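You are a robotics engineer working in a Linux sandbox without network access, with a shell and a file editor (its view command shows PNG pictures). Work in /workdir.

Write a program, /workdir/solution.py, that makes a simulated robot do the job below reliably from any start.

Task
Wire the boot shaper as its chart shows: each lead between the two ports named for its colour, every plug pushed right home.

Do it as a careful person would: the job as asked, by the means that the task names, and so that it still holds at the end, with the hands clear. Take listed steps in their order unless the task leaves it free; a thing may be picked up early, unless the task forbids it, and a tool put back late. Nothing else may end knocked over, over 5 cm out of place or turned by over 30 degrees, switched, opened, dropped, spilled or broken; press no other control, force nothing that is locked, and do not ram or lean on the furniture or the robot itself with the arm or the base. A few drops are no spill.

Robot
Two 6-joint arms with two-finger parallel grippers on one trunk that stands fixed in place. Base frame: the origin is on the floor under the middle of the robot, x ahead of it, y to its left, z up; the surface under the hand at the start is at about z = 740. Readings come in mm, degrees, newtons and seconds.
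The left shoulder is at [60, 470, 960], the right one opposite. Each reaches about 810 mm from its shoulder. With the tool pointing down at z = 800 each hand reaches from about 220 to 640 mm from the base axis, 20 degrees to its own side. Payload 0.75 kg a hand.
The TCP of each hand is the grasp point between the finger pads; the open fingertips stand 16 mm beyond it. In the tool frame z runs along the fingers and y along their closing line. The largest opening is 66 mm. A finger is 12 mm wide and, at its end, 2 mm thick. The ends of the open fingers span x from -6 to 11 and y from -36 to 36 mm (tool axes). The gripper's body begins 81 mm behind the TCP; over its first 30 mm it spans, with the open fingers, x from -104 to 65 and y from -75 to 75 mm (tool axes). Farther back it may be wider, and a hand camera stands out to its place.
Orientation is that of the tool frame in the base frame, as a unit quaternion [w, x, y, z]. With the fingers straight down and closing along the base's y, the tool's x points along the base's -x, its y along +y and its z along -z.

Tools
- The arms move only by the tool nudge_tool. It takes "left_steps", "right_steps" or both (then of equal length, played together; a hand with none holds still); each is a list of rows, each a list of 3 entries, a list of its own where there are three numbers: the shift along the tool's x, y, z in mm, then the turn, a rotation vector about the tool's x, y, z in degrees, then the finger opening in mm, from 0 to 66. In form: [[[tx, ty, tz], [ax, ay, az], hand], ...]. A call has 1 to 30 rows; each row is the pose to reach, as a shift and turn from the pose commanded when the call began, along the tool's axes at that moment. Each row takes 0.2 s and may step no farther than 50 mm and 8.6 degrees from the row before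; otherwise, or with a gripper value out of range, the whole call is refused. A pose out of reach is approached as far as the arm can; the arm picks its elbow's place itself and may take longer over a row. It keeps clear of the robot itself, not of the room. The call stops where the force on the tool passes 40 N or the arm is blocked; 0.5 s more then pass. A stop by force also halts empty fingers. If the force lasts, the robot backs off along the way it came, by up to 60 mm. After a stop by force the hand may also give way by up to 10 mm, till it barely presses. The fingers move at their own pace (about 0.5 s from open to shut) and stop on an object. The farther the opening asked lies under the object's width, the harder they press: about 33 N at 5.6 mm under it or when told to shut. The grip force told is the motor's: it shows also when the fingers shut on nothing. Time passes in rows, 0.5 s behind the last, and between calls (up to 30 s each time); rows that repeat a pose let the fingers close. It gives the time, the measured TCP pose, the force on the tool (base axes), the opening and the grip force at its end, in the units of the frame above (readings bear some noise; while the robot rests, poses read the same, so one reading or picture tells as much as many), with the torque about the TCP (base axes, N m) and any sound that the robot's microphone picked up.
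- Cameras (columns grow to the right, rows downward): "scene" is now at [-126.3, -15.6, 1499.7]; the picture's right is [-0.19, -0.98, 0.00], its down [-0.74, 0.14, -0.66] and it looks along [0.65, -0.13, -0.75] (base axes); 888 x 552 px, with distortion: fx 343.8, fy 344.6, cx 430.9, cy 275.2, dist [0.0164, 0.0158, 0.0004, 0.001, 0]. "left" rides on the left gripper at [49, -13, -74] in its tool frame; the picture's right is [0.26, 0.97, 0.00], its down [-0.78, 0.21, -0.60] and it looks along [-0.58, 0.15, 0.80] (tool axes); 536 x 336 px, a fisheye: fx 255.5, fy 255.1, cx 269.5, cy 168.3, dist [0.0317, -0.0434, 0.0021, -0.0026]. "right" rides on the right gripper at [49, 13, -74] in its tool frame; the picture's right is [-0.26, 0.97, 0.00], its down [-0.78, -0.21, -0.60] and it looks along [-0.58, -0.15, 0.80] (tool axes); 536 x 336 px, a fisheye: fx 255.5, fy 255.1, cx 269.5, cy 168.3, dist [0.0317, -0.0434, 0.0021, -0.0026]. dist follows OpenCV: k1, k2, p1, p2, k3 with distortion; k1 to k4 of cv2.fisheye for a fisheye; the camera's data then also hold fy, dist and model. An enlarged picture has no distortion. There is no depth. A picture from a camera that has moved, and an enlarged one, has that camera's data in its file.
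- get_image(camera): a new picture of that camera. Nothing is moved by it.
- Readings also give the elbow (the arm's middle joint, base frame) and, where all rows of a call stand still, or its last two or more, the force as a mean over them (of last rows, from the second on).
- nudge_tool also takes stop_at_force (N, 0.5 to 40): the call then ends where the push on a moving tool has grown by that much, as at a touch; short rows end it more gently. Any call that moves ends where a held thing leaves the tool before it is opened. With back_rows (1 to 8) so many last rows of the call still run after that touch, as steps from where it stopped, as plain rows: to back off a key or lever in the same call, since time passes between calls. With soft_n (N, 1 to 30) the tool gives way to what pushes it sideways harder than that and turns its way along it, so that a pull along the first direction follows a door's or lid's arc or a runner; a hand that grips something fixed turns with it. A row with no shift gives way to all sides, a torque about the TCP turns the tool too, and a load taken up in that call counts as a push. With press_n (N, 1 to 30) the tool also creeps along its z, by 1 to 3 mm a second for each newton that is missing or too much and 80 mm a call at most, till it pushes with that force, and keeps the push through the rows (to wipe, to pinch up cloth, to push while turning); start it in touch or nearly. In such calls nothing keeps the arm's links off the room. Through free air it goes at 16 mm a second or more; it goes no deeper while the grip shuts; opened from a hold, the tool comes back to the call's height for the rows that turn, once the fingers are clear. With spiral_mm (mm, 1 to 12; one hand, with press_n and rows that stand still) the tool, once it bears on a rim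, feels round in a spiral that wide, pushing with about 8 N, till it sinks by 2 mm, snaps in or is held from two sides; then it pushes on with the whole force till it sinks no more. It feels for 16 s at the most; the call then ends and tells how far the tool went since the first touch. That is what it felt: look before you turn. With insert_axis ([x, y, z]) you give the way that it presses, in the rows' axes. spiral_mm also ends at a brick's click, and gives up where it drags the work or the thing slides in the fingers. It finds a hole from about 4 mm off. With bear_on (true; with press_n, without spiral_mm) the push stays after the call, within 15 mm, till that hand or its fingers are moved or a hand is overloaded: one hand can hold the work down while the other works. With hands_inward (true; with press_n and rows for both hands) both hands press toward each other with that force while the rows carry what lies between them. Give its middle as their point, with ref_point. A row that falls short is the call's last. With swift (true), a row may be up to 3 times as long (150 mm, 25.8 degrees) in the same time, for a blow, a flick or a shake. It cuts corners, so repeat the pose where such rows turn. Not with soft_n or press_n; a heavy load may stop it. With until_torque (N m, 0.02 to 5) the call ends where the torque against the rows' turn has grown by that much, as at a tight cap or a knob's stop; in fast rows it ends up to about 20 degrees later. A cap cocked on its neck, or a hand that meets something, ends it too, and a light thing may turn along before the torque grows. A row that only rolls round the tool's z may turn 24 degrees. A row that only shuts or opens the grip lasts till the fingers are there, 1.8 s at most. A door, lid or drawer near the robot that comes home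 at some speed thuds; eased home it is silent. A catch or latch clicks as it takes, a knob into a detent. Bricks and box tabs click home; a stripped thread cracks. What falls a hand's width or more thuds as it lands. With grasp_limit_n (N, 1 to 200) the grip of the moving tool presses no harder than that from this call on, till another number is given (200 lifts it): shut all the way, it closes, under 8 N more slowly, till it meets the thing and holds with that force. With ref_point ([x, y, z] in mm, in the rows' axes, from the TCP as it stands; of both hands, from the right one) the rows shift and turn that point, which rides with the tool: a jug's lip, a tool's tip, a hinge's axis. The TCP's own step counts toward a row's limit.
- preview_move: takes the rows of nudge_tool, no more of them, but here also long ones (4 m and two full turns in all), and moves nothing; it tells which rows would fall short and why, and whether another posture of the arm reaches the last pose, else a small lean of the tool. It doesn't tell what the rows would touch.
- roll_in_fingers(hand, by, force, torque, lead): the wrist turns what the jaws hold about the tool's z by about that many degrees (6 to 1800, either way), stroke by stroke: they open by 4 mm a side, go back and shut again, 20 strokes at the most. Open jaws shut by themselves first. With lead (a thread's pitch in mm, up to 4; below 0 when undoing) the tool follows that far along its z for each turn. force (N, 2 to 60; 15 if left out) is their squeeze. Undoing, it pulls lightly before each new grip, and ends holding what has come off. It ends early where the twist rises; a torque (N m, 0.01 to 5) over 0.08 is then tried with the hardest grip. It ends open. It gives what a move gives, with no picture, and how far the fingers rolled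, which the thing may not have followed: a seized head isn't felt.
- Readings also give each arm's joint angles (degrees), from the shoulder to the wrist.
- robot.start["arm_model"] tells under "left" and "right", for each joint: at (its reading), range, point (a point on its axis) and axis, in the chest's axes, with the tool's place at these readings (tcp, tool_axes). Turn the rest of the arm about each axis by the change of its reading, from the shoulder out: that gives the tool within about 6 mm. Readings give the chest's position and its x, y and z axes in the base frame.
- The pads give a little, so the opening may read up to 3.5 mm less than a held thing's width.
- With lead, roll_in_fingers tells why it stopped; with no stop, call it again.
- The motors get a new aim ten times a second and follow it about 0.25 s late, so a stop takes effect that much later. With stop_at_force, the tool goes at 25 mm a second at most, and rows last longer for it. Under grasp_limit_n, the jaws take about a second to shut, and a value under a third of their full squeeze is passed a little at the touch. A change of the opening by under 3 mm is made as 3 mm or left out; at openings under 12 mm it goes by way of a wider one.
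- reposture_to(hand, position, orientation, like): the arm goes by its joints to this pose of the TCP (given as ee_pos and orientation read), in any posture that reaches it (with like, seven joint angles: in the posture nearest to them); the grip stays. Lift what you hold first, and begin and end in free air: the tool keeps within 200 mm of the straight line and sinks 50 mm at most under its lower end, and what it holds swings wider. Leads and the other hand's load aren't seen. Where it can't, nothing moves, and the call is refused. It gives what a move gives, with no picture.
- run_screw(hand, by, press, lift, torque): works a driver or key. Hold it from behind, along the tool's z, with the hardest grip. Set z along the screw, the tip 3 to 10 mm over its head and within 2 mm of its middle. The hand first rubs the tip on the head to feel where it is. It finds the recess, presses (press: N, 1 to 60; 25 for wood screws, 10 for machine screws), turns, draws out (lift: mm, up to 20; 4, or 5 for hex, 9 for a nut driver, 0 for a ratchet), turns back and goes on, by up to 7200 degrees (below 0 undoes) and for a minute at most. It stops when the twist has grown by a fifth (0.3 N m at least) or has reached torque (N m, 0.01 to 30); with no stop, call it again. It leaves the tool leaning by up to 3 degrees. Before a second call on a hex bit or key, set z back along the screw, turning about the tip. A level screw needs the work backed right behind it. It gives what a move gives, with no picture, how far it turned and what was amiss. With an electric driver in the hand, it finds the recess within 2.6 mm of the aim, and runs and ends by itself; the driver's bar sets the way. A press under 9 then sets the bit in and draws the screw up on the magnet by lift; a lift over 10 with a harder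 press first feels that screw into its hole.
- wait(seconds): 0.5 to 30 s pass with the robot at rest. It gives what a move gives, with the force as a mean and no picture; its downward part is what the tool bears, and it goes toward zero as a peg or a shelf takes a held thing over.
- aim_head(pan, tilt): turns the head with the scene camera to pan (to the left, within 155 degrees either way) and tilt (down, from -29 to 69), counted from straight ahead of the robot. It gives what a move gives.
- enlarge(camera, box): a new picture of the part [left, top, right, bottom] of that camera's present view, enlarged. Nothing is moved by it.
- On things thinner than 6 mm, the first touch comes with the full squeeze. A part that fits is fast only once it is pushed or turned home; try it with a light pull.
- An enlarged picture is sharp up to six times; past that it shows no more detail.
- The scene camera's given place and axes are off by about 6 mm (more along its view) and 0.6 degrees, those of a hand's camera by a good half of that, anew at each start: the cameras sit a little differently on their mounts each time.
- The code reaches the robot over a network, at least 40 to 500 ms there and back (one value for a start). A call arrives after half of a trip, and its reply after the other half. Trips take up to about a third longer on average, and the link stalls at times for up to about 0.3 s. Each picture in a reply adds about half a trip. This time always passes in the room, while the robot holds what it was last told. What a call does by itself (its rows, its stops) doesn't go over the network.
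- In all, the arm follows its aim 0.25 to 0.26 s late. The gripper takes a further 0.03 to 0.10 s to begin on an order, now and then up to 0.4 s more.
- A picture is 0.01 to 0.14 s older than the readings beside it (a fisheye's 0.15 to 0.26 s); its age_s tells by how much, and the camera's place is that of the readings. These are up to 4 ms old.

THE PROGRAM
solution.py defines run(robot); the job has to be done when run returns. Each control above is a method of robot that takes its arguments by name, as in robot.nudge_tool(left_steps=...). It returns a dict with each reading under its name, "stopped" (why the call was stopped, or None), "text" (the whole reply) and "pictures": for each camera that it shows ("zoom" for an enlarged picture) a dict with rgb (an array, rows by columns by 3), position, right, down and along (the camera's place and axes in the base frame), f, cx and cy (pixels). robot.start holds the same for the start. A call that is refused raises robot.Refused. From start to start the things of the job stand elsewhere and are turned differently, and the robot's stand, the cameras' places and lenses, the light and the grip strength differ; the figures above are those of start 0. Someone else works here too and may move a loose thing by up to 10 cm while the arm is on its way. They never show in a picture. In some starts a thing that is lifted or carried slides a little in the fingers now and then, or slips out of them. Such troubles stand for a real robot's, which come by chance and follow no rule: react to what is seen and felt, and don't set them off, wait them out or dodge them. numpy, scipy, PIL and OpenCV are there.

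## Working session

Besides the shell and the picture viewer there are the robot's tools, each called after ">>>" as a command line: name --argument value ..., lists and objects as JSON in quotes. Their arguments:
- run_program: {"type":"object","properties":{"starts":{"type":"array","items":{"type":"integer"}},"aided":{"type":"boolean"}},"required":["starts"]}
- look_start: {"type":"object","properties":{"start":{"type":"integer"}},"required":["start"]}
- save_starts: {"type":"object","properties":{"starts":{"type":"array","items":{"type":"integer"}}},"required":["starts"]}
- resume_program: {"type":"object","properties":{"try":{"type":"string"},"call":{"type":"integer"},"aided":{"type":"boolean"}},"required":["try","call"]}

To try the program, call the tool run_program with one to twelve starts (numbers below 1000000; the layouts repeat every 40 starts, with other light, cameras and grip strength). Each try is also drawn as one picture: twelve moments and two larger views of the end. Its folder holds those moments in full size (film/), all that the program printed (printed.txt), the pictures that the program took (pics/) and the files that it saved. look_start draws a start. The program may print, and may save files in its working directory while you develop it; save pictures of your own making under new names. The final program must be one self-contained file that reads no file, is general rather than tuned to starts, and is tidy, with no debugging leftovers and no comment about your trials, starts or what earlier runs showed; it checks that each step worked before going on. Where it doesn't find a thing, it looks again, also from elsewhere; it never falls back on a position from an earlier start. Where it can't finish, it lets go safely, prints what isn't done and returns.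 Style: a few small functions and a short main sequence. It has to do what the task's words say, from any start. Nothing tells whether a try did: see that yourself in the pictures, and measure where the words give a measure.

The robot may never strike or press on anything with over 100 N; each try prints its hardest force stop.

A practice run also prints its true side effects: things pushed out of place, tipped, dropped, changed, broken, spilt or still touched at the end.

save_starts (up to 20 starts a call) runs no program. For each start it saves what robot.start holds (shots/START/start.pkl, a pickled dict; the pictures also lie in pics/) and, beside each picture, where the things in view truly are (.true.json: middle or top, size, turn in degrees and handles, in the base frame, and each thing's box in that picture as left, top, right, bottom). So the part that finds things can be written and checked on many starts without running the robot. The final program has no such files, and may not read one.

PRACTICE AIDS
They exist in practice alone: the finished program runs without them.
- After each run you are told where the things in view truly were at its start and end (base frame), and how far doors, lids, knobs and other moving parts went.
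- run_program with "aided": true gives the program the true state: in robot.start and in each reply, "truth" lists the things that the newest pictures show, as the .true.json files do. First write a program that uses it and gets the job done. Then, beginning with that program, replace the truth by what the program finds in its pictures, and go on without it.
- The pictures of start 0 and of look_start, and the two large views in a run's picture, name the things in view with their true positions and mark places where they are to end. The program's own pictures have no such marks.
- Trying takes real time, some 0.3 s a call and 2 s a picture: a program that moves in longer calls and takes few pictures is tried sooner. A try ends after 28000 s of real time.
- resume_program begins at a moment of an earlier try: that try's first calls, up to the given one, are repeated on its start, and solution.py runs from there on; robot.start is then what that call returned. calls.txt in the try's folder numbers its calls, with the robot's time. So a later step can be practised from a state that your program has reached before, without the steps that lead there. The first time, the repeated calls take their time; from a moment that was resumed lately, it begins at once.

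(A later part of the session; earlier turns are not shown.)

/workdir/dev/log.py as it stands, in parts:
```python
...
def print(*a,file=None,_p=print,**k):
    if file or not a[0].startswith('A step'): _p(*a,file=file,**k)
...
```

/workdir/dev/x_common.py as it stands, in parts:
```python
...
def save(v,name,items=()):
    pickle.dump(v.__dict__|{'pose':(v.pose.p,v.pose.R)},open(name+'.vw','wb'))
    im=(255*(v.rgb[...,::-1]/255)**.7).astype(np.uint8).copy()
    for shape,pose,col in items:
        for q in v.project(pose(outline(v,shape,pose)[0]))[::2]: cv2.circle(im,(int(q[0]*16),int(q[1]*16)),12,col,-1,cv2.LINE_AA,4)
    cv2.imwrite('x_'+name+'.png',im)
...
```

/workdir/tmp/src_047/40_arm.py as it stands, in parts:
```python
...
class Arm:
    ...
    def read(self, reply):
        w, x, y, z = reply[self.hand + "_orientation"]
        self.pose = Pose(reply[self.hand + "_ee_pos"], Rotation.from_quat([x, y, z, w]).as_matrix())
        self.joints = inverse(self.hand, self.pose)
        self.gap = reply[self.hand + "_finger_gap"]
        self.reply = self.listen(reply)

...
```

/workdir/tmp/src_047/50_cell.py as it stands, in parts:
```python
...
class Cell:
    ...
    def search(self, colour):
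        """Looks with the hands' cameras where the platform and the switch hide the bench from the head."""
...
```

```bash
cd /workdir && cat src/70_act.py
```

```text
# ---------------------------------------------------------------- handling a plug

SWAYS = ((0, 0), (0, 0), (7, 0), (-7, 0), (0, 7), (0, -7))
FORCES = (21, 25, 29, 32, 32)
GIVE = 0.15  # mm to a newton that the arm bends without its readings showing it
SHOULDER_GRIP = (-26.5, 0, 0)
LOOSE = 4  # N: a squeeze that lets a plug swivel between the fingers


def find_plug(arm, colour, guess):
    """The lying plug as the hand's camera shows it round about guess, or None. It may stand on its pin's tip."""
    view = arm.look()
    ray = unit(guess.p - view.pose.p)
    ways = ((8, 0, 0), (0, 0, 0), (-8, 0, 0), (-2, 45, 0), (-8, 0, 20), (-14, 0, 42))
    guesses = [pose @ Pose(R=turn((roll, pitch, 0)))
               for depth, roll, pitch in ways for pose in swung(guess.shifted(depth * ray))]
    pose, rating = sight(view, colour, guesses, arm.fingers(), (3, 2, 4, 7, 6, 4))
    return level(pose) if rating @ WEIGHTS > 2.2 and angle(level(pose).R[:, 0], guess.R[:, 0]) < 30 else None


def find_cable(cell, arm, colour, guess):
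    """The piece of cable nearest to guess that the hand's camera shows, or None."""
    view, grid = arm.look(), plane(guess.p[:2] - 70, guess.p[:2] + 70, guess.p[2])
    pieces = [Pose(piece.p, axes(piece.R[:, 0] * np.sign(piece.R[:, 0] @ guess.R[:, 0]), UP))
              for piece in cable_poses(grid[cell.trace(view, grid, arm.fingers())[colour] > 0])]
    return cheapest((distance(piece.p, guess.p) + angle(piece.R[:, 0], guess.R[:, 0]) / 2, piece) for piece in pieces
                    if angle(piece.R[:, 0], guess.R[:, 0]) < 35)[1]


def locate(cell, arm, move, guess):
    """The move's target as the hand's camera shows it."""
    colour = move.grasp.colour
    seen = find_cable(cell, arm, colour, guess) if move.by_cable else find_plug(arm, colour, guess)
    if seen is None or distance(seen.p, move.target.p) > 50:
        cell.misses.append((colour, move.target))
        raise Trouble("it is not where it was seen")
    return seen


def pick(cell, arm, move):
    """Closes in on the move's target under the hand's camera and takes it. Returns how far off it lay."""
    arm.opening = move.grasp.opening
    cell.travel(arm, move.target @ move.grasp.tool @ Pose((0, 0, -BACK)))
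    seen = locate(cell, arm, move, move.target)
    grasp = adjusted(cell, arm.hand, move.target, move.grasp, seen)
    arm.opening = grasp.opening
    arm.glide((seen @ grasp.tool @ Pose((0, 0, -25))).shifted(10 * UP), step=15)
    seen = locate(cell, arm, move, seen)
    cell.shifts.append(cell.shift + seen.p - move.target.p)
    arm.glide((seen @ grasp.tool).shifted(10 * UP), step=10, free=False)
    arm.touch_down(seen @ grasp.tool)
    arm.grip(0)
    if arm.gap > 1.38 * WIDTH[grasp.colour] or arm.gap < 2 and grasp.rear in (BODY, NECK) and not move.by_cable:
        raise Trouble(f"the fingers closed to {arm.gap} mm")
    return (seen.p - move.target.p) * (1, 1, 0)


def lift(arm):
    arm.glide((arm.pose @ Pose((0, 0, -20))).shifted(25 * UP))


def set_down(cell, arm, spot):
    """Carries what the hand holds to this tool pose and presses it on the bench, held so loosely that it lies flat."""
    rise = spot.R[:, 2] / spot.R[2, 2]
    cell.travel(arm, spot.shifted(18 * rise + 27 * UP), load=np.array([0, 0, 45]))
    arm.glide(spot.shifted(18 * rise))
    arm.grip(0, LOOSE)
    arm.touch_down(spot, rise)


def let_go(arm, colour):
    """Opens the fingers and draws them off along their length."""
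    arm.grip(min(max(arm.gap + 4, WIDTH[colour] + 13), 66))
    arm.glide(arm.pose @ Pose((0, 0, -55)), step=12, free=False)


def find_port(view, port, guess):
    """The port's disc in the hand's picture, told from its neighbours by the pattern of all ports; None if in doubt."""
    names, place, matches = sorted(PORTS, key=lambda name: name != port), Pose((*PORTS[port], DECK)), []
    for y in range(-56, 57, 28):
        rig, contrasts = match_rig(view, guess.shifted((0, y, 0)) @ place.inv, (15, 12, 10, 2, 2, 3), names)
        disc = rig @ place
        matches.append(((distance(disc.p, guess.p) / 45) ** 2 - np.tanh(2 * contrasts).sum(), disc, contrasts[0]))
    cost, disc, contrast = cheapest(matches)
    rival = cheapest(match for match in matches if distance(match[1].p, disc.p) > 35)[0]
    return disc if contrast > 0.3 and rival > cost + 0.8 else None


def follow_disc(view, guess, spread, hiding, afield):
    """The disc's pose and the share of its rim that is seen. Where that is small it may be sought farther afield."""
    spread, ray = (spread, spread, spread, 2.5, 2.5, 0.1), unit(guess.p - view.pose.p)
    fits = [fit(view, DISC, guess, spread, hiding)]
    if afield and fits[0][1] < 0.9:
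        radius = int(12 * view.f[0] / np.linalg.norm(guess.p - view.pose.p))
        starts = seek(view, DISC, [guess.shifted(depth * ray) for depth in range(-30, 31, 6)], hiding, radius)
        fits += [fit(view, DISC, start, spread, hiding) for start in starts[:3]]
    pose, shares = max(fits, key=lambda found: found[1][0] - np.linalg.norm(found[0].p - guess.p) / 200)
    return pose, shares[0]


class Insertion:
    """A plug in the fingers and the port that it goes into, both as the hand's camera last showed them."""

    def __init__(self, cell, arm, colour, port):
        self.cell, self.arm, self.colour, self.port, self.pin = cell, arm, colour, port, PIN[colour]
        self.held, self.disc = Grasp(colour).tool.inv, cell.expect(arm, port)
        self.standing = self.azimuth = self.proud = self.error = None
        self.done, self.fouled, self.force = False, False, 0

    def tool(self, gap):
        """The tool's pose that holds the plug upright over its hole, this far from home."""
        return upright(self.disc, self.azimuth, gap) @ self.held.inv

    def offset(self, x):
        """Where this point of the plug's axis is, from the middle of the disc."""
        return self.disc.inv(self.arm.pose(self.held((x, 0, 0))))

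    def gap(self):
        return self.offset(HALF_BODY)[2]

    def check_grip(self):
        if self.arm.gap < 4.3:
            raise Trouble("the plug slipped out of the fingers")

    def handy(self):
        """Whether the plug lies in the fingers so that they can put it into a port."""
        along, _, above = self.held.inv(PAD)
        return 33 < angle(self.held.R[:, 0], UP) < 72 and along < 8 and -10 < above < 7.5

    def see_hold(self):
        """Finds how the plug lies in the fingers, and tells whether it can go into the port like that."""
        self.check_grip()
        arm = self.arm
        guesses = [arm.pose @ self.held @ Pose((-d, 0, d), about(1, pitch))
                   for d in (-6, 0, 6, 12) for pitch in range(-24, 25, 12)]
        pose, rating = sight(arm.look(), self.colour, guesses, arm.fingers(), (3, 1.5, 3, 3, 6, 2))
        self.held = arm.pose.inv @ pose
        return rating @ WEIGHTS > 2.2 and arm.gap < WIDTH[self.colour] + 0.8 and self.handy()

    def look(self, spread=1.2, box=(150, 0, 390, 260), afield=False):
        """Follows the disc and the plug, which has stayed either in the fingers or in the hole, in a new picture."""
        arm, shape, free = self.arm, plug_shape(self.colour), self.gap() > self.pin
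        view, side, plug = arm.look(box), spread if arm.opening else 0.7, arm.pose @ self.held
        hiding = arm.fingers() + [plug(part) for part, _ in shape]
        self.disc, share = follow_disc(view, self.disc, spread + 2, hiding, afield)
        fits = [fit(view, shape, guess, (spread, side, spread, 1, 2 * spread, 1.5 * side), arm.fingers(),
                    keep=lambda points: self.disc.inv(guess(points))[:, 2] > 1)
                for guess in [plug] + ([] if free else [self.disc @ self.standing])]
        plug, shares = max(fits, key=lambda found: found[1] @ WEIGHTS)
        self.held, self.standing = arm.pose.inv @ plug, self.disc.inv @ plug
        crossing = np.linalg.pinv(np.column_stack([plug.R[:, 0], view.pose.p - self.disc.p])) @ (view.pose.p - plug.p)
        self.proud = max(self.gap(), crossing[0] - HALF_BODY)
        if shares[0] < 0.4 or share < 0.5 and free:
            raise Trouble("the plug or the port is not to be seen")
        return view

    def crossed(self, view):
        """Whether the picture shows another lead's cable on the disc."""
        probes = self.disc(rings(5, 8, 11))
        return any(colour_count(view, probes, colour) > 10 for colour in SPANNED if colour != self.colour)

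    def own_cable(self, view, probes):
        """At how many of these points the picture shows the lead's own cable."""
        body = hull(view, self.arm.pose(self.held(plug_shape(self.colour)[0][0])))[1]
        clear = [outside(body, uv, 3) for uv in view.project(probes)]
        return colour_count(view, probes[clear], self.colour) if self.colour in SPANNED and any(clear) else 0

    def wound(self, view):
        """Whether the picture shows the lead's own cable across the root of the pin."""
        root = [(x, y, 0) for x in range(16, 27) for y in range(-4, 5, 2)]
        return self.own_cable(view, self.arm.pose(self.held(root))) > 9

    def approach(self):
        """Carries the plug to just over its port."""
        arm, cell = self.arm, self.cell
        self.azimuth = stance(cell, arm.hand, self.port, self.held)[1]
        if self.azimuth is None:
            raise Trouble("the hand cannot get at the port")
        outward = np.sign(PORTS[self.port][1]) or np.sign(SHOULDERS[arm.hand][1])
        lookout = upright(self.disc, self.azimuth) @ Grasp(self.colour, 44).tool @ Pose((22, 0, -110))
        for side in (35, -25, 70):
            cell.travel(arm, lookout @ Pose((0, side * outward, 0)), load=self.held((HALF_BODY + self.pin, 0, 0)))
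            self.check_grip()
            if disc := find_port(arm.look(None), self.port, self.disc):
                break
        else:
            raise Trouble(f"{self.port} cannot be told from its neighbours")
        self.disc, self.error = disc, disc.p - cell.port(self.port).p
        wound = self.wound(self.look(2.5, (110, 0, 430, 260), afield=True))
        arm.glide(self.tool(self.pin + 14).shifted(-10 * heading(self.azimuth)))
        view = self.look(1.5, afield=True)
        if wound and self.wound(view):
            raise Trouble("the cable has wound round the pin")
        if self.crossed(view):
            self.sweep()

    def align(self, ahead):
        """Brings the pin's tip just over the hole, or this far beyond it, and notes if its cable hangs close by."""
        shift = ahead * heading(self.azimuth)
        for _ in range(4):
            self.arm.glide(self.tool(self.pin + 3).shifted(shift), step=5)
            self.check_grip()
            self.fouled = self.own_cable(self.look(), self.disc(rings(10, 13))) > 7
            miss = distance(self.offset(HALF_BODY + self.pin), shift @ self.disc.R)
            if miss < 1.3:
                break
        if miss > 6:
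            raise Trouble(f"the pin cannot be brought over {self.port}")
        return shift

    def enter(self):
        """Puts the pin into the hole, trying a little nearer and farther where it lands on the rim."""
        for ahead in (0, 0, 1.2, -1.2, 2.2, -2.2):
            shift = self.align(ahead)
            tool = self.tool(self.pin - 8).shifted(shift)
            self.arm.glide(tool, step=2, free=False)
            for force in (6, 14):
                self.arm.push(tool, -force * UP)
                self.look(2)
                if self.gap() < self.pin - 5 or self.arm.snapped:
                    return True
                if self.gap() > self.pin - 2:
                    break
        return False

    def sliding(self, since):
        """Whether the fingers have slid along the plug since they held it so, or would meet the deck too soon."""
        tips = self.disc.inv(self.tool(0)(np.vstack([part for part, _ in finger_shape(self.arm.gap)])))
        return tips[:, 2].min() < 1 or (self.held.inv(PAD) - since.inv(PAD))[0] > 7

    def home(self):
        """A plug that pinches a cable may snap, too, but stands proud. A black one is hard to tell from its disc."""
        return self.arm.snapped and self.proud < (2.7 if self.colour == "black" else 0.8 if self.fouled else 1.5)

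    def press(self, entry, force, sway=(0, 0)):
        """Pushes the plug down its hole from where the tool entered it."""
        arm, down, self.force = self.arm, -self.disc.R[:, 2], force
        depth = (arm.pose.p - entry.p) @ down + max(self.gap() - self.pin / 3, 0) + GIVE * force
        arm.push(entry.shifted(depth * down), np.r_[sway, 0] + force * down)
        if arm.snapped:
            arm.relax()
            self.standing = Pose(HALF_BODY * UP, self.standing.R)
        self.look(2)

    def seat(self):
        """Sways the plug under a light push until it slides, then pushes harder and harder until it is home."""
        entry, held = self.arm.pose, self.held
        for sway in SWAYS:
            self.press(entry, 15, sway)
            if self.sliding(held) or self.gap() < 0.3 * self.pin + 1:
                entry = self.arm.pose if any(sway) else entry
                break
        for force in FORCES:
            if self.home() or self.sliding(held) or self.gap() > self.pin:
                break
            self.press(entry, force)
        self.arm.relax()

    def take_neck(self):
        """Leaves the plug standing in its hole and takes it by the neck, so that the fingers bear on its shoulders."""
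        arm, R = self.arm, self.tool(0).R
        arm.grip(WIDTH[self.colour] + 12)
        for _ in range(4):
            arm.glide(Pose((self.disc @ self.standing)(SHOULDER_GRIP) - R @ PAD, R), step=5)
            self.held = arm.pose.inv @ self.disc @ self.standing
            self.look(2.5)
            if np.abs(self.held.inv(PAD) - SHOULDER_GRIP).max() < 1.8:
                break
        arm.grip(0)
        self.look(2.5)

    def draw_out(self):
        """Pulls the plug straight up, harder and harder, and tells whether it came out of its hole."""
        for force, sway in zip((12, 21, 25, *[29] * 15), SWAYS * 3):
            if self.gap() < 0.6 * self.pin:
                self.arm.push(self.arm.pose, np.r_[sway, force], ease=False)
                self.arm.relax()
                if self.gap() < self.pin + 8:
                    self.look(2.5)
        if self.gap() < 0.6 * self.pin:
            return False
        self.arm.glide(self.tool(self.pin + 8), step=5, free=False)
        self.arm.snapped = False
        self.look(2)
        return True

    def sweep(self):
        """Circles the pin's tip outward over the disc, to push off a cable that lies there."""
        self.align(0)
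        spiral = [self.tool(self.pin).shifted(min(4 + a / 25, 24) * heading(a)) for a in range(0, 900, 30)]
        self.arm.follow([self.arm.solve(pose) for pose in spiral + [self.tool(self.pin + 12)]], free=False)
        self.look(2.5)

    def drive_home(self):
        """Enters the plug and seats it.

        If it jams or the fingers slide, it is taken by the neck. If it stops just short under a firm push, it is drawn
        out and tried anew, unless its own cable is in the way.
        """
        for again in (False, True, True, True):
            pinching = self.gap() < 4 and (self.arm.snapped or self.force > FORCES[0])
            if self.gap() < self.pin - 2 and not (pinching and self.draw_out()):
                self.take_neck()
            elif again and (self.fouled or not self.handy()):
                break
            else:
                if again:
                    self.sweep()
                if not self.enter():
                    continue
            self.seat()
            if self.home():
                self.done = True
                return
        if not self.arm.snapped:
            self.draw_out()
        raise Trouble(f"the plug did not go right home in {self.port}")

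    def unplug(self):
        """Takes the plug where it was left and draws it out. If it won't come it is pushed home again."""
        arm, self.held = self.arm, Grasp(self.colour, rear=0).tool.inv
        arm.opening, arm.snapped = WIDTH[self.colour] + 16, True
        self.cell.travel(arm, self.tool(0) @ Pose((0, 0, -BACK)))
        arm.glide(self.tool(0), step=8, free=False)
        arm.grip(0)
        self.check_grip()
        self.look(2.5)
        self.done = False
        if not self.draw_out():
            self.drive_home()
            raise Trouble(f"the plug will not come out of {self.port}")

    def run(self):
        """A plug that has snapped in, or that will not come out again, is left in its port."""
        self.arm.snapped = False
        self.approach()
        try:
            self.drive_home()
        finally:
            if not self.arm.snapped:
                self.arm.glide(self.tool(self.pin + 20), step=5, free=False)
            if self.arm.snapped or self.gap() < 0.6 * self.pin:
                self.cell.filled[self.port] = self
                let_go(self.arm, self.colour)
```

```bash
cd /workdir && ls runs/047_start229/pics | grep png | tail -40 | tr '\n' ' '; tail -70 runs/047_start229/calls.txt | tr '\n' ';'; cat dev/cat.py
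```

```text
445_zoom.png 447_zoom.png 450_zoom.png 457_zoom.png 458_zoom.png 461_zoom.png 463_zoom.png 480_zoom.png 482_right.png 483_zoom.png 486_zoom.png 488_zoom.png 491_zoom.png 494_zoom.png 501_zoom.png 502_zoom.png 503_zoom.png 505_zoom.png 508_zoom.png 515_zoom.png 518_left.png 519_zoom.png 521_zoom.png 523_zoom.png 526_zoom.png 528_zoom.png 531_zoom.png 539_zoom.png 540_zoom.png 542_zoom.png 544_zoom.png 562_zoom.png 565_left.png 566_zoom.png 568_zoom.png 570_zoom.png 572_zoom.png 575_zoom.png 578_zoom.png 586_zoom.png 461 930.3 s nudge_tool;462 930.7 s enlarge;463 939.0 s nudge_tool;464 940.6 s nudge_tool;465 940.9 s get_image;466 944.4 s enlarge;467 947.1 s nudge_tool;468 947.4 s enlarge;469 949.3 s nudge_tool;470 949.6 s enlarge;471 952.1 s nudge_tool;472 954.9 s nudge_tool;473 955.3 s enlarge;474 959.2 s nudge_tool;475 959.6 s enlarge;476 964.0 s nudge_tool;477 965.4 s nudge_tool;478 965.8 s enlarge;479 967.5 s nudge_tool;480 969.1 s nudge_tool;481 971.4 s nudge_tool;482 978.6 s nudge_tool;483 979.9 s nudge_tool;484 981.0 s reposture_to;485 981.4 s enlarge;486 983.2 s enlarge;487 990.2 s nudge_tool;488 990.5 s enlarge;489 993.6 s nudge_tool;490 993.9 s enlarge;491 996.9 s nudge_tool;492 998.5 s nudge_tool;493 999.8 s nudge_tool;494 1001.3 s nudge_tool;495 1002.9 s nudge_tool;496 1004.7 s nudge_tool;497 1012.1 s nudge_tool;498 1016.6 s nudge_tool;499 1018.3 s nudge_tool;500 1019.7 s nudge_tool;501 1021.9 s nudge_tool;502 1023.3 s nudge_tool;503 1024.8 s nudge_tool;504 1026.2 s nudge_tool;505 1027.7 s nudge_tool;506 1029.5 s nudge_tool;507 1029.8 s enlarge;508 1038.3 s nudge_tool;509 1040.9 s nudge_tool;510 1041.2 s get_image;511 1044.9 s enlarge;512 1047.7 s nudge_tool;513 1048.0 s enlarge;514 1050.3 s nudge_tool;515 1050.7 s enlarge;516 1052.4 s nudge_tool;517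 1052.8 s enlarge;518 1055.7 s nudge_tool;519 1058.5 s nudge_tool;520 1058.8 s enlarge;521 1062.5 s nudge_tool;522 1063.9 s nudge_tool;523 1064.2 s enlarge;524 1066.0 s nudge_tool;525 1067.6 s nudge_tool;526 1069.8 s nudge_tool;527 1077.2 s nudge_tool;528 1079.8 s nudge_tool;529 1080.9 s reposture_to;530 1081.2 s enlarge;import sys,cv2,numpy as np
out=sys.argv[1]; n=int(sys.argv[2]); H=int(sys.argv[3]); fs=sys.argv[4:]
ims=[]
for f in fs:
    im=cv2.imread(f); im=cv2.resize(im,(int(im.shape[1]*H/im.shape[0]),H),interpolation=cv2.INTER_AREA if im.shape[0]>H else cv2.INTER_CUBIC)
    cv2.putText(im,f.split('/')[-1][:-4],(5,18),0,.55,(255,0,255),1); ims.append(im)
rows=[np.hstack(ims[i:i+n]) for i in range(0,len(ims),n)]
W=max(r.shape[1] for r in rows)
cv2.imwrite(out,np.vstack([np.pad(r,((0,0),(0,W-r.shape[1]),(0,0))) for r in rows]))
```

View /workdir/runs/047_start229/film.png

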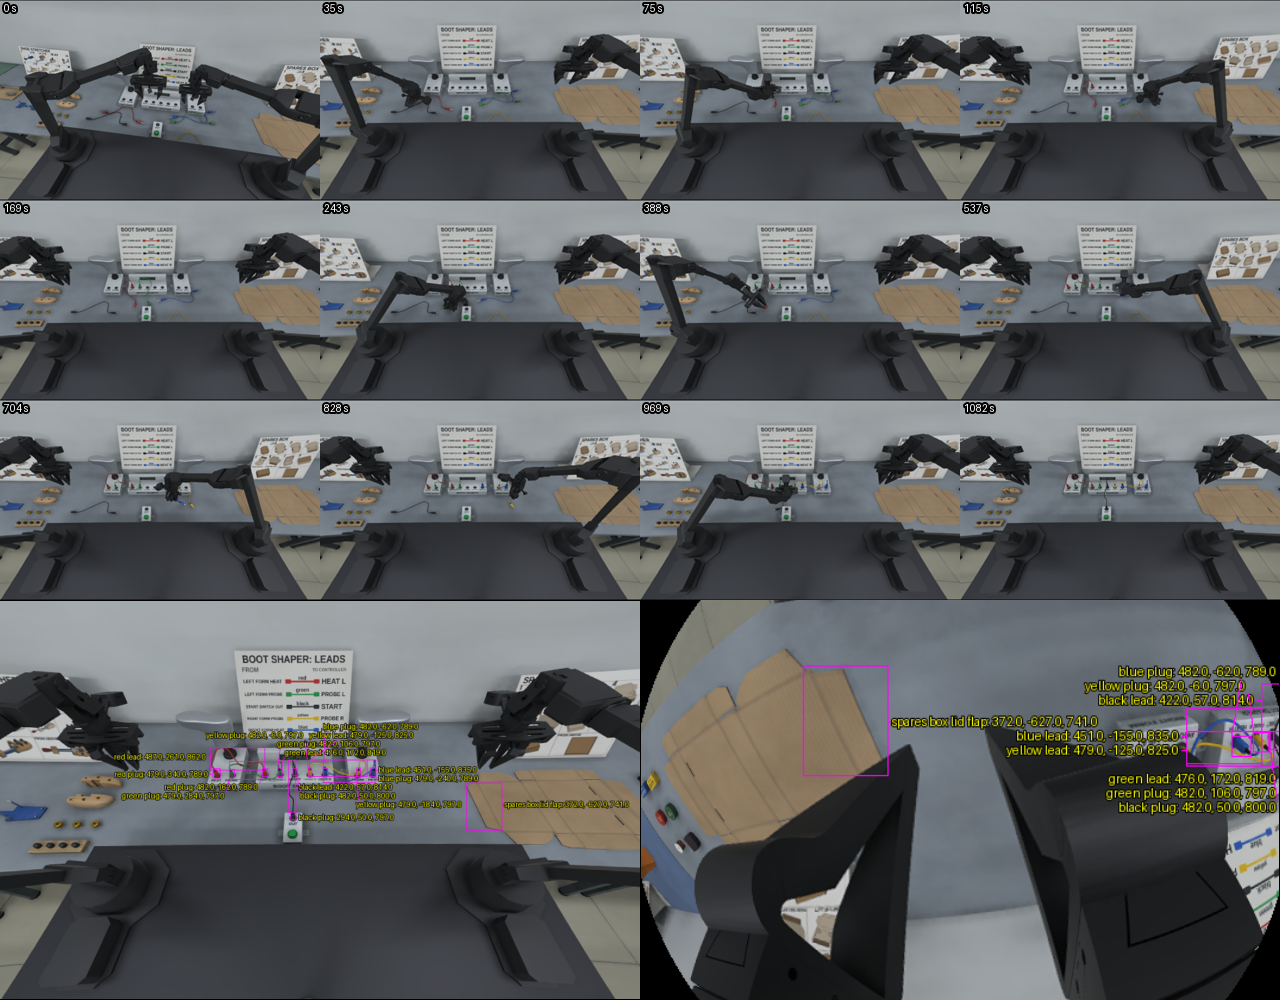

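```bash
cd /workdir && P=runs/047_start229/pics && python dev/cat.py tmp/a.png 4 400 $P/515_zoom.png $P/519_zoom.png $P/521_zoom.png $P/523_zoom.png $P/526_zoom.png $P/528_zoom.png $P/531_zoom.png && python - <<'E'
from PIL import Image
im=Image.open('/workdir/runs/047_start229/pics/586_zoom.png'); print(im.size)
w,h=im.size
im.crop((w//2-120,0,w//2+120,h)).resize((960,h*4),Image.BICUBIC).save('/workdir/tmp/b.png')
E
```

```text
(888, 549)
```

View /workdir/tmp/a.png

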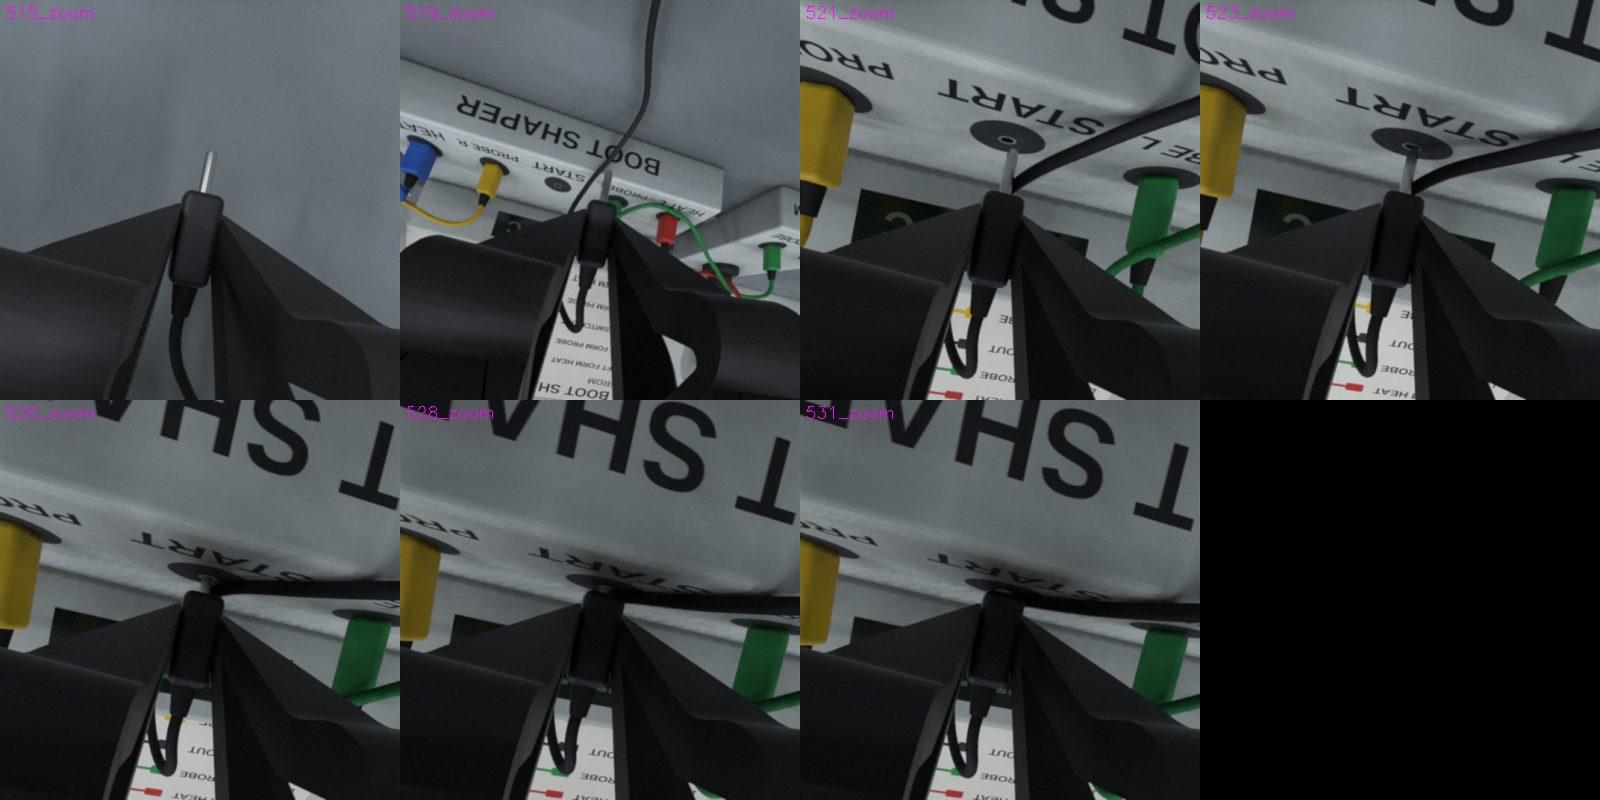

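View /workdir/tmp/b.png

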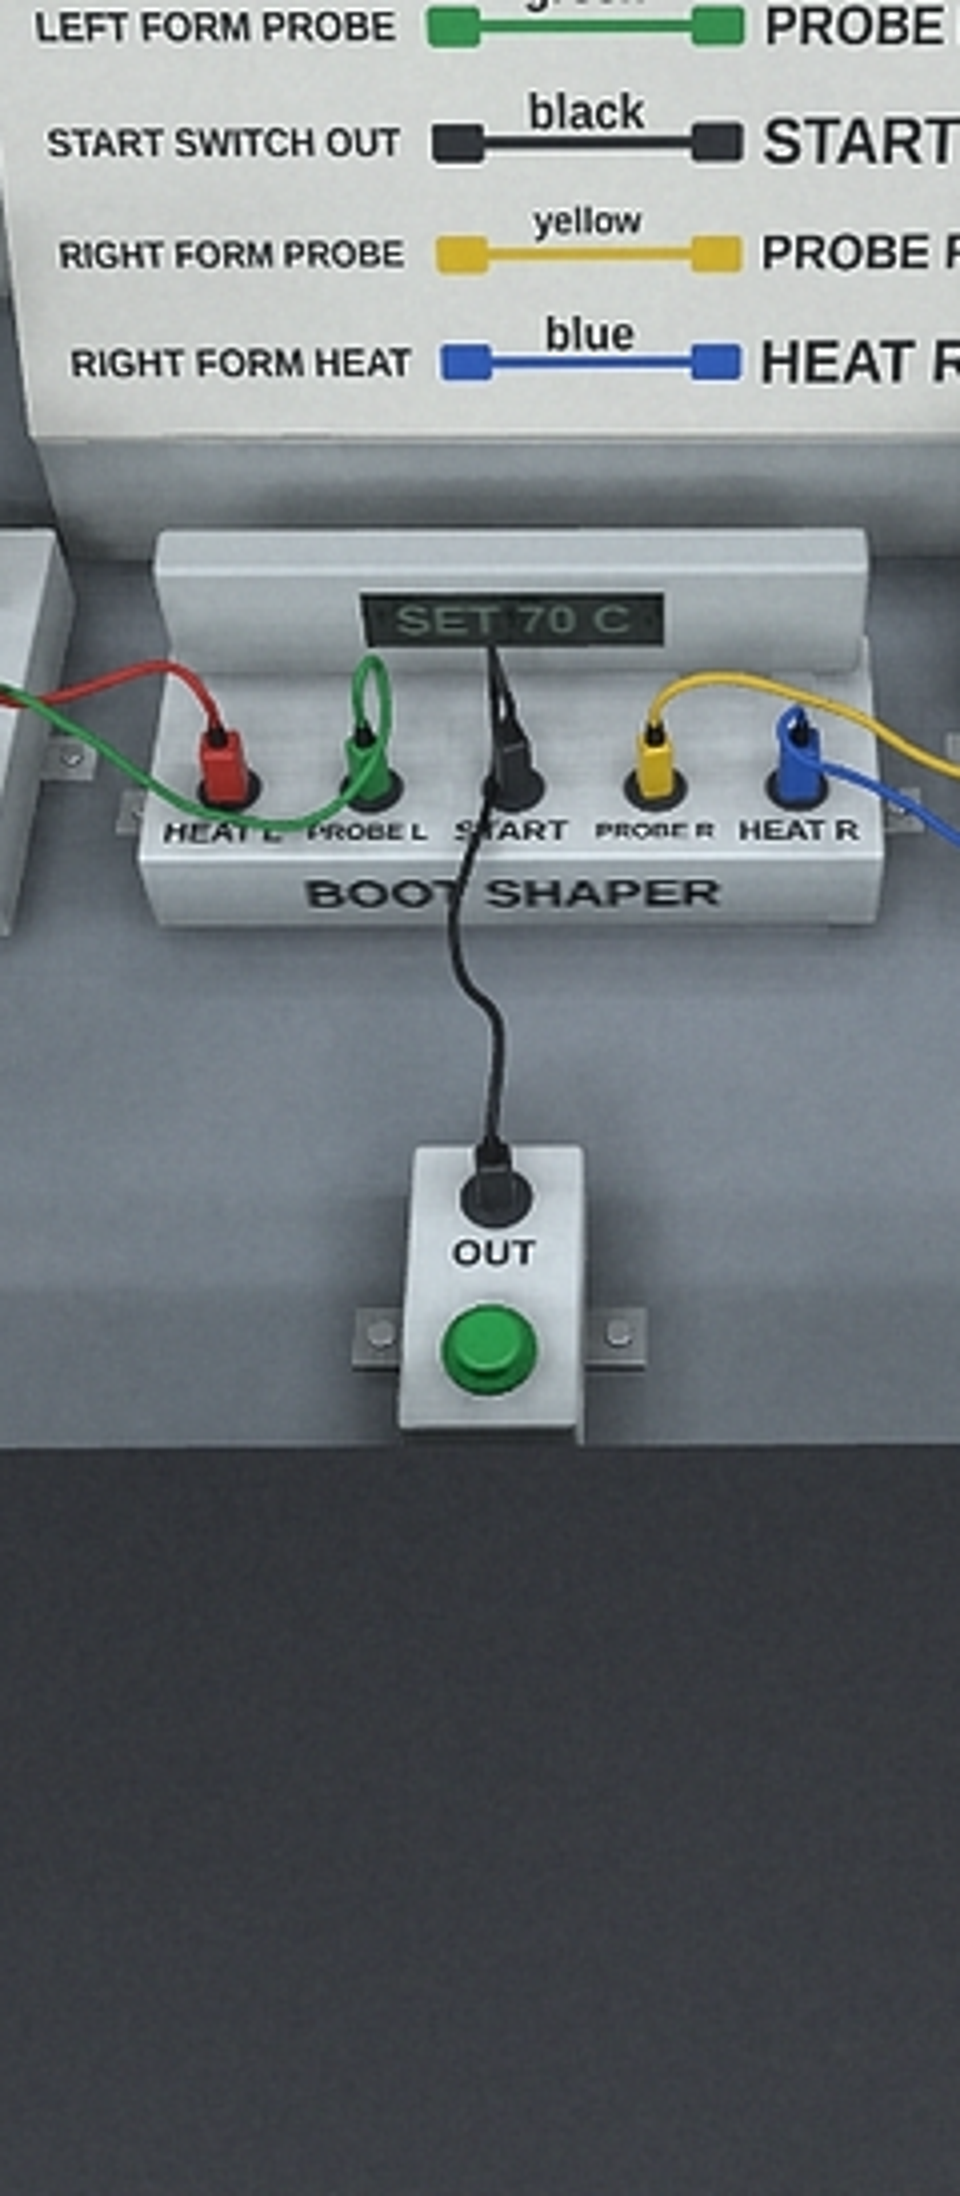

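```bash
cd /workdir && cat dev/log.py | head -120; grep -h "black" -A60 runs/042_start85/printed.txt | tail -60 | cut -c1-220
```

```text
# ================= dev logging (monkeypatches; not part of the final program)
import pickle, time as _time, traceback
np.set_printoptions(precision=1,suppress=True,linewidth=250)
_L=open('log.txt','w',buffering=1); _S={'n':0,'t':0,'truth':None,'fits':[],'col':'red','real':_time.time()}
def log(*a): print(f"{_S['t']:6.1f}",*a,file=_L)
def _f(p):
    if p is None: return 'None'
    return f"({p.p[0]:.0f},{p.p[1]:.0f},{p.p[2]:.0f} y{np.degrees(np.arctan2(p.R[1,0],p.R[0,0])):.0f} p{np.degrees(np.arcsin(p.R[2,0])):.0f})"
def _tr(col):
    return ' '.join(f"{np.array(x['centre']).astype(int).tolist()}t{x.get('tilt')}" for x in (_S['truth'] or []) if x['name']==col+' plug')
class _Spy:
    def __init__(s,r): s._r=r
    def __getattr__(s,k):
        v=getattr(s._r,k)
        if k in('start','Refused') or not callable(v): return v
        def call(**kw):
            r=v(**kw); _S['t']=r.get('t',_S['t'])
            if r.get('pictures') and 'truth' in r: _S['truth']=r['truth']
            ex=[l for l in r['text'].split('\n') if not l.startswith(('t:','left_','right_','chest','head','left joints','right joints','stops so far'))]
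            if ex and (k not in('enlarge','get_image') or 'heard' in r['text']): log('     !',' | '.join(ex).replace('; the commanded pose now lies on the row\'s line, as far along as the tool got','').replace('the force on the tool','F').replace('; the commanded pose is now the measured one','').replace('(the readings are from after the stop)','').replace('F changed by as much as was asked','touch')[:260])
            return r
        return call
def _save(view,tag,items,marks=()):
    _S['n']+=1; name=f"v{_S['n']:03d}_{_S['col']}_{tag}"
    im=(255*(view.rgb[...,::-1].clip(0,255)/255)**.7).astype(np.uint8).copy()
    for shape,pose,hid,col in items:
        for q in view.project(pose(outline(view,shape,pose,hid)[0]))[::2]: cv2.circle(im,(int(q[0]*16),int(q[1]*16)),14,col,-1,cv2.LINE_AA,4)
    for p,col in marks:
        q=view.project(p)
        if np.abs(q).max()<5000: cv2.drawMarker(im,(int(q[0]),int(q[1])),col,cv2.MARKER_CROSS,7)
    cv2.imwrite(name+'.jpg',im)
    d=dict(view.__dict__); d['pose']=(view.pose.p,view.pose.R); d['rgb']=cv2.imencode('.png',view.rgb.clip(0,255).astype(np.uint8))[1]
    pickle.dump((d,[(g.p,g.R,sp,h,r.p,r.R,sh) for _,g,sp,h,r,sh in _S['fits']],_S.pop('extra',None)),open(name+'.vw','wb'))
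    _S['fits'].clear()
    return name[:4]
_fit=fit
def fit(view,shape,guess,spread,hiding=(),**k):
    r=_fit(view,shape,guess,spread,hiding,**k); _S['view']=view; _S['fits'].append((shape,guess,spread,hiding,r[0],r[1])); return r
def _wrap(owner,name,after=None,before=None,always=False):
    f=owner[name] if isinstance(owner,dict) else getattr(owner,name)
    def g(*a,**k):
        if before: before(*a,**k)
        try: r=f(*a,**k)
        except Exception:
            if always: after(None,*a,**k)
            raise
        if after: after(r,*a,**k)
        return r
    if isinstance(owner,dict): owner[name]=g
    else: setattr(owner,name,g)
_G=globals(); _clear=lambda *a,**k:_S['fits'].clear()
_wrap(Arm,'look',lambda r,*a,**k:_S.__setitem__('view',r))
def _a_sight(r,view,colour,guesses,hiding=(),spread=None):
    p,s=r; _S['rating']=s
    if spread:
        guess=guesses[10] if len(guesses)>20 else guesses[7]; _S['extra']=(guess.p,guess.R,hiding)
        _S['vn']=_save(view,'sight' if len(guesses)>20 else 'held',[(plug_shape(colour),p,hiding,(255,255,0) if s@WEIGHTS>2.2 else (0,0,255))])
        if len(guesses)>20: log('   sight',_S['vn'],_f(p),'d',p.p-guess.p,np.round(s*100).astype(int))
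    else: _S.setdefault('conf',[]).append(f"{_f(p)}{s@WEIGHTS:.1f}/{s[0]:.2f}")
_wrap(_G,'sight',_a_sight,_clear)
def _a_cable(r,cell,arm,colour,guess):
    _S['extra']=(guess.p,guess.R,arm.fingers())
    log('   cable',_save(_S['view'],'cable',[],[(guess.p,(0,0,255))]+([(r((x,0,0)),(255,255,0)) for x in (-8,0,8)] if r else [])),_f(r),'guess',_f(guess))
_wrap(_G,'find_cable',_a_cable)
def _heldtxt(I,sh):
    d=Grasp(I.colour).tool@I.held; return f"pad {I.held.inv(PAD)} tilt {angle(I.held.R[:,0],UP):.0f} rot {turn_vector(d.R).round().astype(int)} {np.round(sh*100).astype(int)}"
_wrap(Insertion,'see_hold',lambda r,I:log('   held',_S['vn'],r,_heldtxt(I,_S['rating']),'gap',I.arm.gap))
def _a_look(r,I,*a,**k):
    D=[f for f in _S['fits'] if f[0] is DISC]; H=[f for f in _S['fits'] if f[0] is not DISC]
    if not H: return
    sh,g,sp,h,p,s=next(f for f in D if f[4] is I.disc); g=D[0][1]; P=I.arm.pose@I.held; hf=max(H,key=lambda f:f[5]@WEIGHTS)
    if len(D)>1: log('   SEEK',[int(f[5][0]*100) for f in D])
    log('   look',_save(_S['view'],'disc',[(sh,p,h,(0,0,255)),(hf[0],hf[4],hf[3],(255,255,0))]),_heldtxt(I,hf[5]),'disc d',p.p-g.p,int(s[0]*100),'tip',I.offset(14+I.pin)[:2],'gap %.1f'%I.gap(),'pr %.1f'%(I.proud or 0),'lean',(-(p.inv@P).R[:2,0]*57.3).round().astype(int),'tz',[(int(x['centre'][2]),x.get('tilt')) for x in (_S['truth'] or []) if x['name']==I.colour+' plug' and np.hypot(*(np.array(x['centre'])-p.p)[:2])<60])
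_wrap(Insertion,'look',_a_look,_clear,True)
_wrap(Arm,'push',lambda r,arm,pose,force,**k:log('    push',np.round(force).astype(int),'err',arm.pose.p-pose.p,'F',arm.reply[arm.hand+'_contact_force'],'g',arm.gap))
_wrap(Insertion,'enter',lambda r,I:log('  ENTERED',r,'az',I.azimuth,'q',I.arm.joints.astype(int)))
_wrap(Insertion,'run',lambda r,I:log('INSERTED',I.port,I.done,'true',_tr(I.colour)))
_mr=match_rig
def match_rig(*a,**k):
    r=_mr(*a,**k); _S.setdefault('rigs',[]).append(r); return r
def _a_port(r,view,port,guess):
    cell=_S['cell']
    ms=[(rig((*PORTS[port],DECK))-cell.port(port).p,np.tanh(2*c).sum()) for rig,c in _S['rigs'][-5:]]
    if r is None: log('   DOUBT'); r=cell.port(port)
    _S['extra']=(cell.rig.p,cell.rig.R,port,set(cell.filled))
    log('   port',_save(view,'port',[],[(r((*(np.array(PORTS[n])-PORTS[port]),0)),(0,0,255) if n==port else (255,255,0)) for n in PORTS]),port,'off',r.p-cell.port(port).p,'exp',guess.p-cell.port(port).p,' '.join(f"{o[1]:.0f}:{s:.2f}" for o,s in ms))
_wrap(_G,'find_port',_a_port)
_wrap(Arm,'calibrate',lambda r,a:log('calib',a.hand,a.camera_error,np.round(max(f[5].sum() for f in _S['fits']),2),_save(_S['view'],'cal',[(finger_shape(a.gap),a.pose@Pose(a.camera_error),(),(255,255,0))])),_clear)
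def _a_follow(r,a,route,*x,**k):
    g=forward(a.hand,route[-1]); e=a.pose.p-g.p
    if np.linalg.norm(e)>(6 if len(route)<8 else 14) and 'stop_at_force' not in k: log('     move',len(route),a.pose.p,'err',e,'rot',turn_vector(a.pose.R@g.R.T),'sag',a.sag,'' if k.get('free',True) else 'touch')
_wrap(Arm,'follow',_a_follow)
_wrap(Arm,'touch_down',lambda r,a,p,*x:log('    down',a.pose.p,'err',a.pose.p-p.p,'F',a.reply[a.hand+'_contact_force'],'dt %.1f'%(_S['t']-_S['t0']),'g',a.gap),lambda *a:_S.__setitem__('t0',_S['t']))
_wrap(Arm,'grip',lambda r,a,o,sq=200:log('     grip',round(o),sq,'->',a.gap,a.reply[a.hand+'_finger_force'],a.pose.p))
def _a_lead(r,c,col):
    _S['col']=r or col
    if c.covered or r: log('   covered',c.covered,col,'WAY '+r if r else '')
_wrap(_G,'in_the_way',_a_lead)
def _a_confirm(r,c,colour,view=None,hiding=()):
    n=_save(view or c.view,'scene',[(plug_shape(k),p,(),(255,0,255) if k!=colour else (255,255,0)) for k in c.loose for p in c.loose[k]])
    log('SURVEY' if view is None else 'SEARCH',n,colour,' '.join(_f(p) for p in c.loose[colour]),'| true',_tr(colour))
    log('   conf',' '.join(_S.pop('conf',[])))
_wrap(Cell,'confirm',_a_confirm)
def _a_best(r,c,colour,aside):
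    if r: log('PLAN',r.hand,'CABLE'*r.by_cable,_f(r.target),f"t{r.grasp.tilt}/{r.grasp.turned}{'' if r.grasp.rear==BODY else 'r%d'%r.grasp.rear} c{r.grasp.cost:.0f} ->",_f(r.spot@(Grasp(colour) if r.port else r.grasp.squared).tool.inv) if r.spot else '',r.port or '')
_wrap(_G,'choose_move',_a_best)
_wrap(_G,'adjusted',lambda r,c,h,t,g,s:r is g or log('   adjusted c%.0f'%r.cost))
_wrap(Insertion,'draw_out',lambda r,I:log('  DRAWN',r))
_wrap(Insertion,'wound',lambda r,I,v:r and log('  WOUND'))
_wrap(Insertion,'unplug',lambda r,I:log('  UNPLUGGED',I.port),lambda I:log('UNPLUG',I.colour,I.port,I.arm.hand,I.azimuth))
_wrap(Plan,'retreat',lambda r,p,h,port:log('  RETREAT',_f(r@p.slanted.tool.inv)))
_wrap(Insertion,'sweep',None,lambda *a:log('  SWEEP'))
_wrap(Insertion,'take_neck',None,lambda *a:log('  NECK'))
_wrap(_G,'recover',None,lambda *a:log('  RECOVER',repr(__import__('sys').exc_info()[1])[:150]))
_sv=Cell.survey
def _survey(c):
    h=set(c.filled)
    try: _sv(c)
```

```bash
cd /workdir && cat src/40_arm.py | sed -n 95,330p
```

```text
        """A plug snaps as it goes home and pops as it leaves."""
        snap, pop = (reply["text"].rfind(sound) for sound in ("snap", "pop"))
        self.snapped = snap > pop or snap == pop and self.snapped
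        return reply

    def solve(self, pose):
        joints = inverse(self.hand, pose)
        if joints is None:
            raise Trouble(f"out of the {self.hand} arm's reach")
        return joints

    def command(self, aims, step=40.0, **options):
        """Plays joint commands in rows of at most step mm. False if a call was stopped."""
        rows = [row for a, b in zip([self.aim, *aims], aims) for row in rows_between(self.hand, a, b, step)]
        rows += rows[-1:] * 2
        for first in range(0, len(rows), 30):
            origin = forward(self.hand, self.aim).inv
            poses = [origin @ forward(self.hand, q) for q in rows[first:first + 30]]
            steps = [[pose.p.tolist(), turn_vector(pose.R).tolist(), float(self.opening)] for pose in poses]
            self.read(self.robot.nudge_tool(**{self.hand + "_steps": steps}, **options))
            if self.reply["stopped"]:
                self.aim = self.joints + self.sag
                return False
            self.aim = rows[first:first + 30][-1]
        return True

    def follow(self, route, step=40.0, free=True):
        """Moves through these joint angles. In free air it must get there; otherwise it may end at a touch."""
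        aims, play = [], np.clip(self.aim - self.joints - self.sag, -1.5 * JOINT_PLAY - 0.1, 1.5 * JOINT_PLAY + 0.1)
        for last, q in pairwise([self.joints, *route]):
            moving = np.abs(q - last) > 0.06
            play = np.where(moving, np.sign(q - last) * JOINT_PLAY, play)
            aims.append(q + self.sag + play)
        through = self.command(aims, step)
        if free:
            if not through or np.linalg.norm(self.pose.p - forward(self.hand, route[-1]).p) > 35:
                raise Trouble(f"the {self.hand} arm was held up")
            if "out of reach" not in self.reply["text"] and np.abs(route[-1] - self.joints).max() < 4:
                self.sag = np.clip(self.sag + 0.7 * moving * (route[-1] - self.joints), *JOINT_SAG.T)

    def glide(self, goal, step=20.0, free=True):
        """Moves the tool straight to goal."""
        change = self.pose.inv @ goal
        count = int(max(np.linalg.norm(change.p) / step, np.linalg.norm(turn_vector(change.R)) / 5)) + 1
        self.follow([self.solve(between(self.pose, goal, t)) for t in np.linspace(0, 1, count + 1)[1:]], free=free)

    def touch_down(self, pose, rise=UP):
        """Lowers the tool along this line to the pose and on, step by step, till the bench holds it; then eases off."""
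        self.glide(pose.shifted(rise), step=5, free=False)
        for _ in range(7):
            last, aim = self.pose, self.aim
            if not self.command([aim + self.solve(last.shifted(-5 * rise)) - self.joints]):
                break
            if last.p[2] - self.pose.p[2] < 2.3 or self.reply[self.hand + "_contact_force"][2] > 20:
                self.command([aim])
                break

    def relax(self):
        """Stops bearing on what the tool touches."""
        self.command([self.joints + self.sag])

    def push(self, pose, force, ease=True):
        """Bears for a second on what is at this pose, leading each joint by what it yields under the force."""
        rest = self.solve(pose)
        torques = np.degrees(levers(self.hand, rest) @ force) / 1000
        lead = torques / JOINT_STIFFNESS + JOINT_PLAY * np.tanh(3 * torques)
        self.command([rest + self.sag + lead] * 5 + [rest + self.sag] * ease, step=15.0)

    def settle(self, pose):
        """Commands the pose outright, which is close by, so that the command is known again."""
        like = self.reply[self.hand + "_joint angles"]
        orientation = np.roll(Rotation.from_matrix(pose.R).as_quat(), 1).tolist()
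        self.read(self.robot.reposture_to(hand=self.hand, position=pose.p.tolist(), orientation=orientation, like=like))
        self.aim = self.solve(pose)

    def grip(self, opening, squeeze=200):
        self.opening = opening
        if not self.command([self.aim], grasp_limit_n=squeeze):
            self.command([self.aim])

    def look(self, box=(150, 0, 390, 260)):
        """This part of the hand camera's view, enlarged; without a box, all of it."""
        reply = self.robot.enlarge(camera=self.hand, box=list(box)) if box else self.robot.get_image(camera=self.hand)
        return View(self.listen(reply)["pictures"]["zoom" if box else self.hand], -self.pose.R @ self.camera_error)

    def fingers(self, length=50.0):
        return [self.pose(part) for part, _ in finger_shape(self.gap, length)]

    def calibrate(self):
        """Finds how the camera sits, from where it shows the open fingertips."""
        view, shape = self.look((70, 0, 470, 250)), finger_shape(self.gap)
        guesses = [self.pose @ Pose(shift) for shift in (np.zeros(3), *4 * np.eye(3), *-4 * np.eye(3))]
        tries = [fit(view, shape, guess, (3, 3, 3, 0.3, 0.3, 0.3), keep=lambda points: points[:, 2] > -12)
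                 for guess in guesses]
        self.camera_error = self.pose.inv(max(tries, key=lambda found: found[1].sum())[0].p)
```

```bash
cd /workdir && cat > tmp/blk.py <<'E'
import glob,re
# last look before each INSERTED, and the last look before the first push (the align picture)
rows=[]
for d in sorted(glob.glob('runs/03[6-9]_*')+glob.glob('runs/04[0-2]_*')):
    try: L=open(d+'/log.txt').read().split('\n')
    except: continue
    last=al=None; pushed=False
    for l in L:
        if '   port v' in l: pushed=False; al=None
        if '    push' in l: pushed=True
        m=re.search(r'look (v\d+) .*\[([ \d]+)\] disc d.* (\d+) tip.*gap (\S+) pr (\S+).*tz (.*)',l)
        if m:
            last=m
            if not pushed: al=m
        if 'INSERTED' in l and last and al:
            port=l.split('INSERTED ')[1].split(' True')[0].split(' False')[0]
            rows.append((d,port,al[1],last[1],float(last[4]),float(last[5]),last[6],last[2],last[3]))
import pickle; pickle.dump(rows,open('tmp/ins.pkl','wb'))
import numpy as np
for name,f in (('START',lambda p:p=='START'),('SSO',lambda p:p=='START SWITCH OUT'),('probe',lambda p:'PROBE' in p),('heat',lambda p:'HEAT' in p)):
    r=[x for x in rows if f(x[1])]
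    print(name,len(r),'gap',np.percentile([x[4] for x in r],[0,5,25,50,75,95,100]).round(1),'pr',np.percentile([x[5] for x in r],[0,5,25,50,75,95,100]).round(1))
for x in rows:
    if x[1].startswith('START') and x[5]>1.2: print(x)
E
python tmp/blk.py
```

```text
START 56 gap [-0.3 -0.1  0.   0.1  1.   2.3  2.6] pr [-0.1 -0.   0.1  0.4  1.   2.3  2.6]
SSO 55 gap [-1.9 -0.3 -0.2 -0.1 -0.   0.2  1.2] pr [-1.9 -0.2 -0.   0.1  0.2  0.5  1.4]
probe 237 gap [-2.1 -0.3 -0.1  0.   0.1  0.3  1.2] pr [-0.6 -0.2 -0.1  0.   0.2  0.4  1.2]
heat 248 gap [-2.8 -0.3 -0.1  0.   0.1  0.4  1.1] pr [-2.8 -0.1  0.1  0.2  0.4  0.6  1.5]
('runs/036_start71', 'START', 'v108', 'v111', 2.5, 2.5, '[(797, 1)]', '78  0 39', '98')
('runs/039_start41', 'START', 'v139', 'v141', 1.6, 1.8, '[(797, 0)]', '64  0 69', '100')
('runs/039_start45', 'START', 'v142', 'v144', 1.3, 1.3, '[(797, 1)]', '65  0 72', '100')
('runs/039_start47', 'START', 'v115', 'v117', 1.6, 1.8, '[(797, 2)]', '79  0 60', '100')
('runs/039_start51', 'START', 'v160', 'v162', 1.9, 1.9, '[(797, 2)]', '80  0 53', '100')
('runs/040_start56', 'START', 'v117', 'v119', 1.3, 1.3, '[(797, 1)]', '88  0 77', '100')
('runs/040_start57', 'START', 'v113', 'v115', 1.8, 2.0, '[(797, 1)]', '70  0 69', '100')
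('runs/040_start65', 'START', 'v109', 'v111', 2.3, 2.3, '[(797, 1)]', '67  0 65', '100')
('runs/040_start68', 'START', 'v113', 'v115', 1.5, 1.5, '[(797, 1)]', '55  0 57', '100')
('runs/041_start75', 'START', 'v119', 'v124', 2.4, 2.5, '[(797, 1)]', '86  0 50', '100')
('runs/041_start83', 'START SWITCH OUT', 'v120', 'v123', 1.0, 1.4, '[(798, 2)]', '99  0 95', '100')
('runs/042_start96', 'START', 'v107', 'v109', 2.6, 2.6, '[(797, 1)]', '81  0 33', '100')
```

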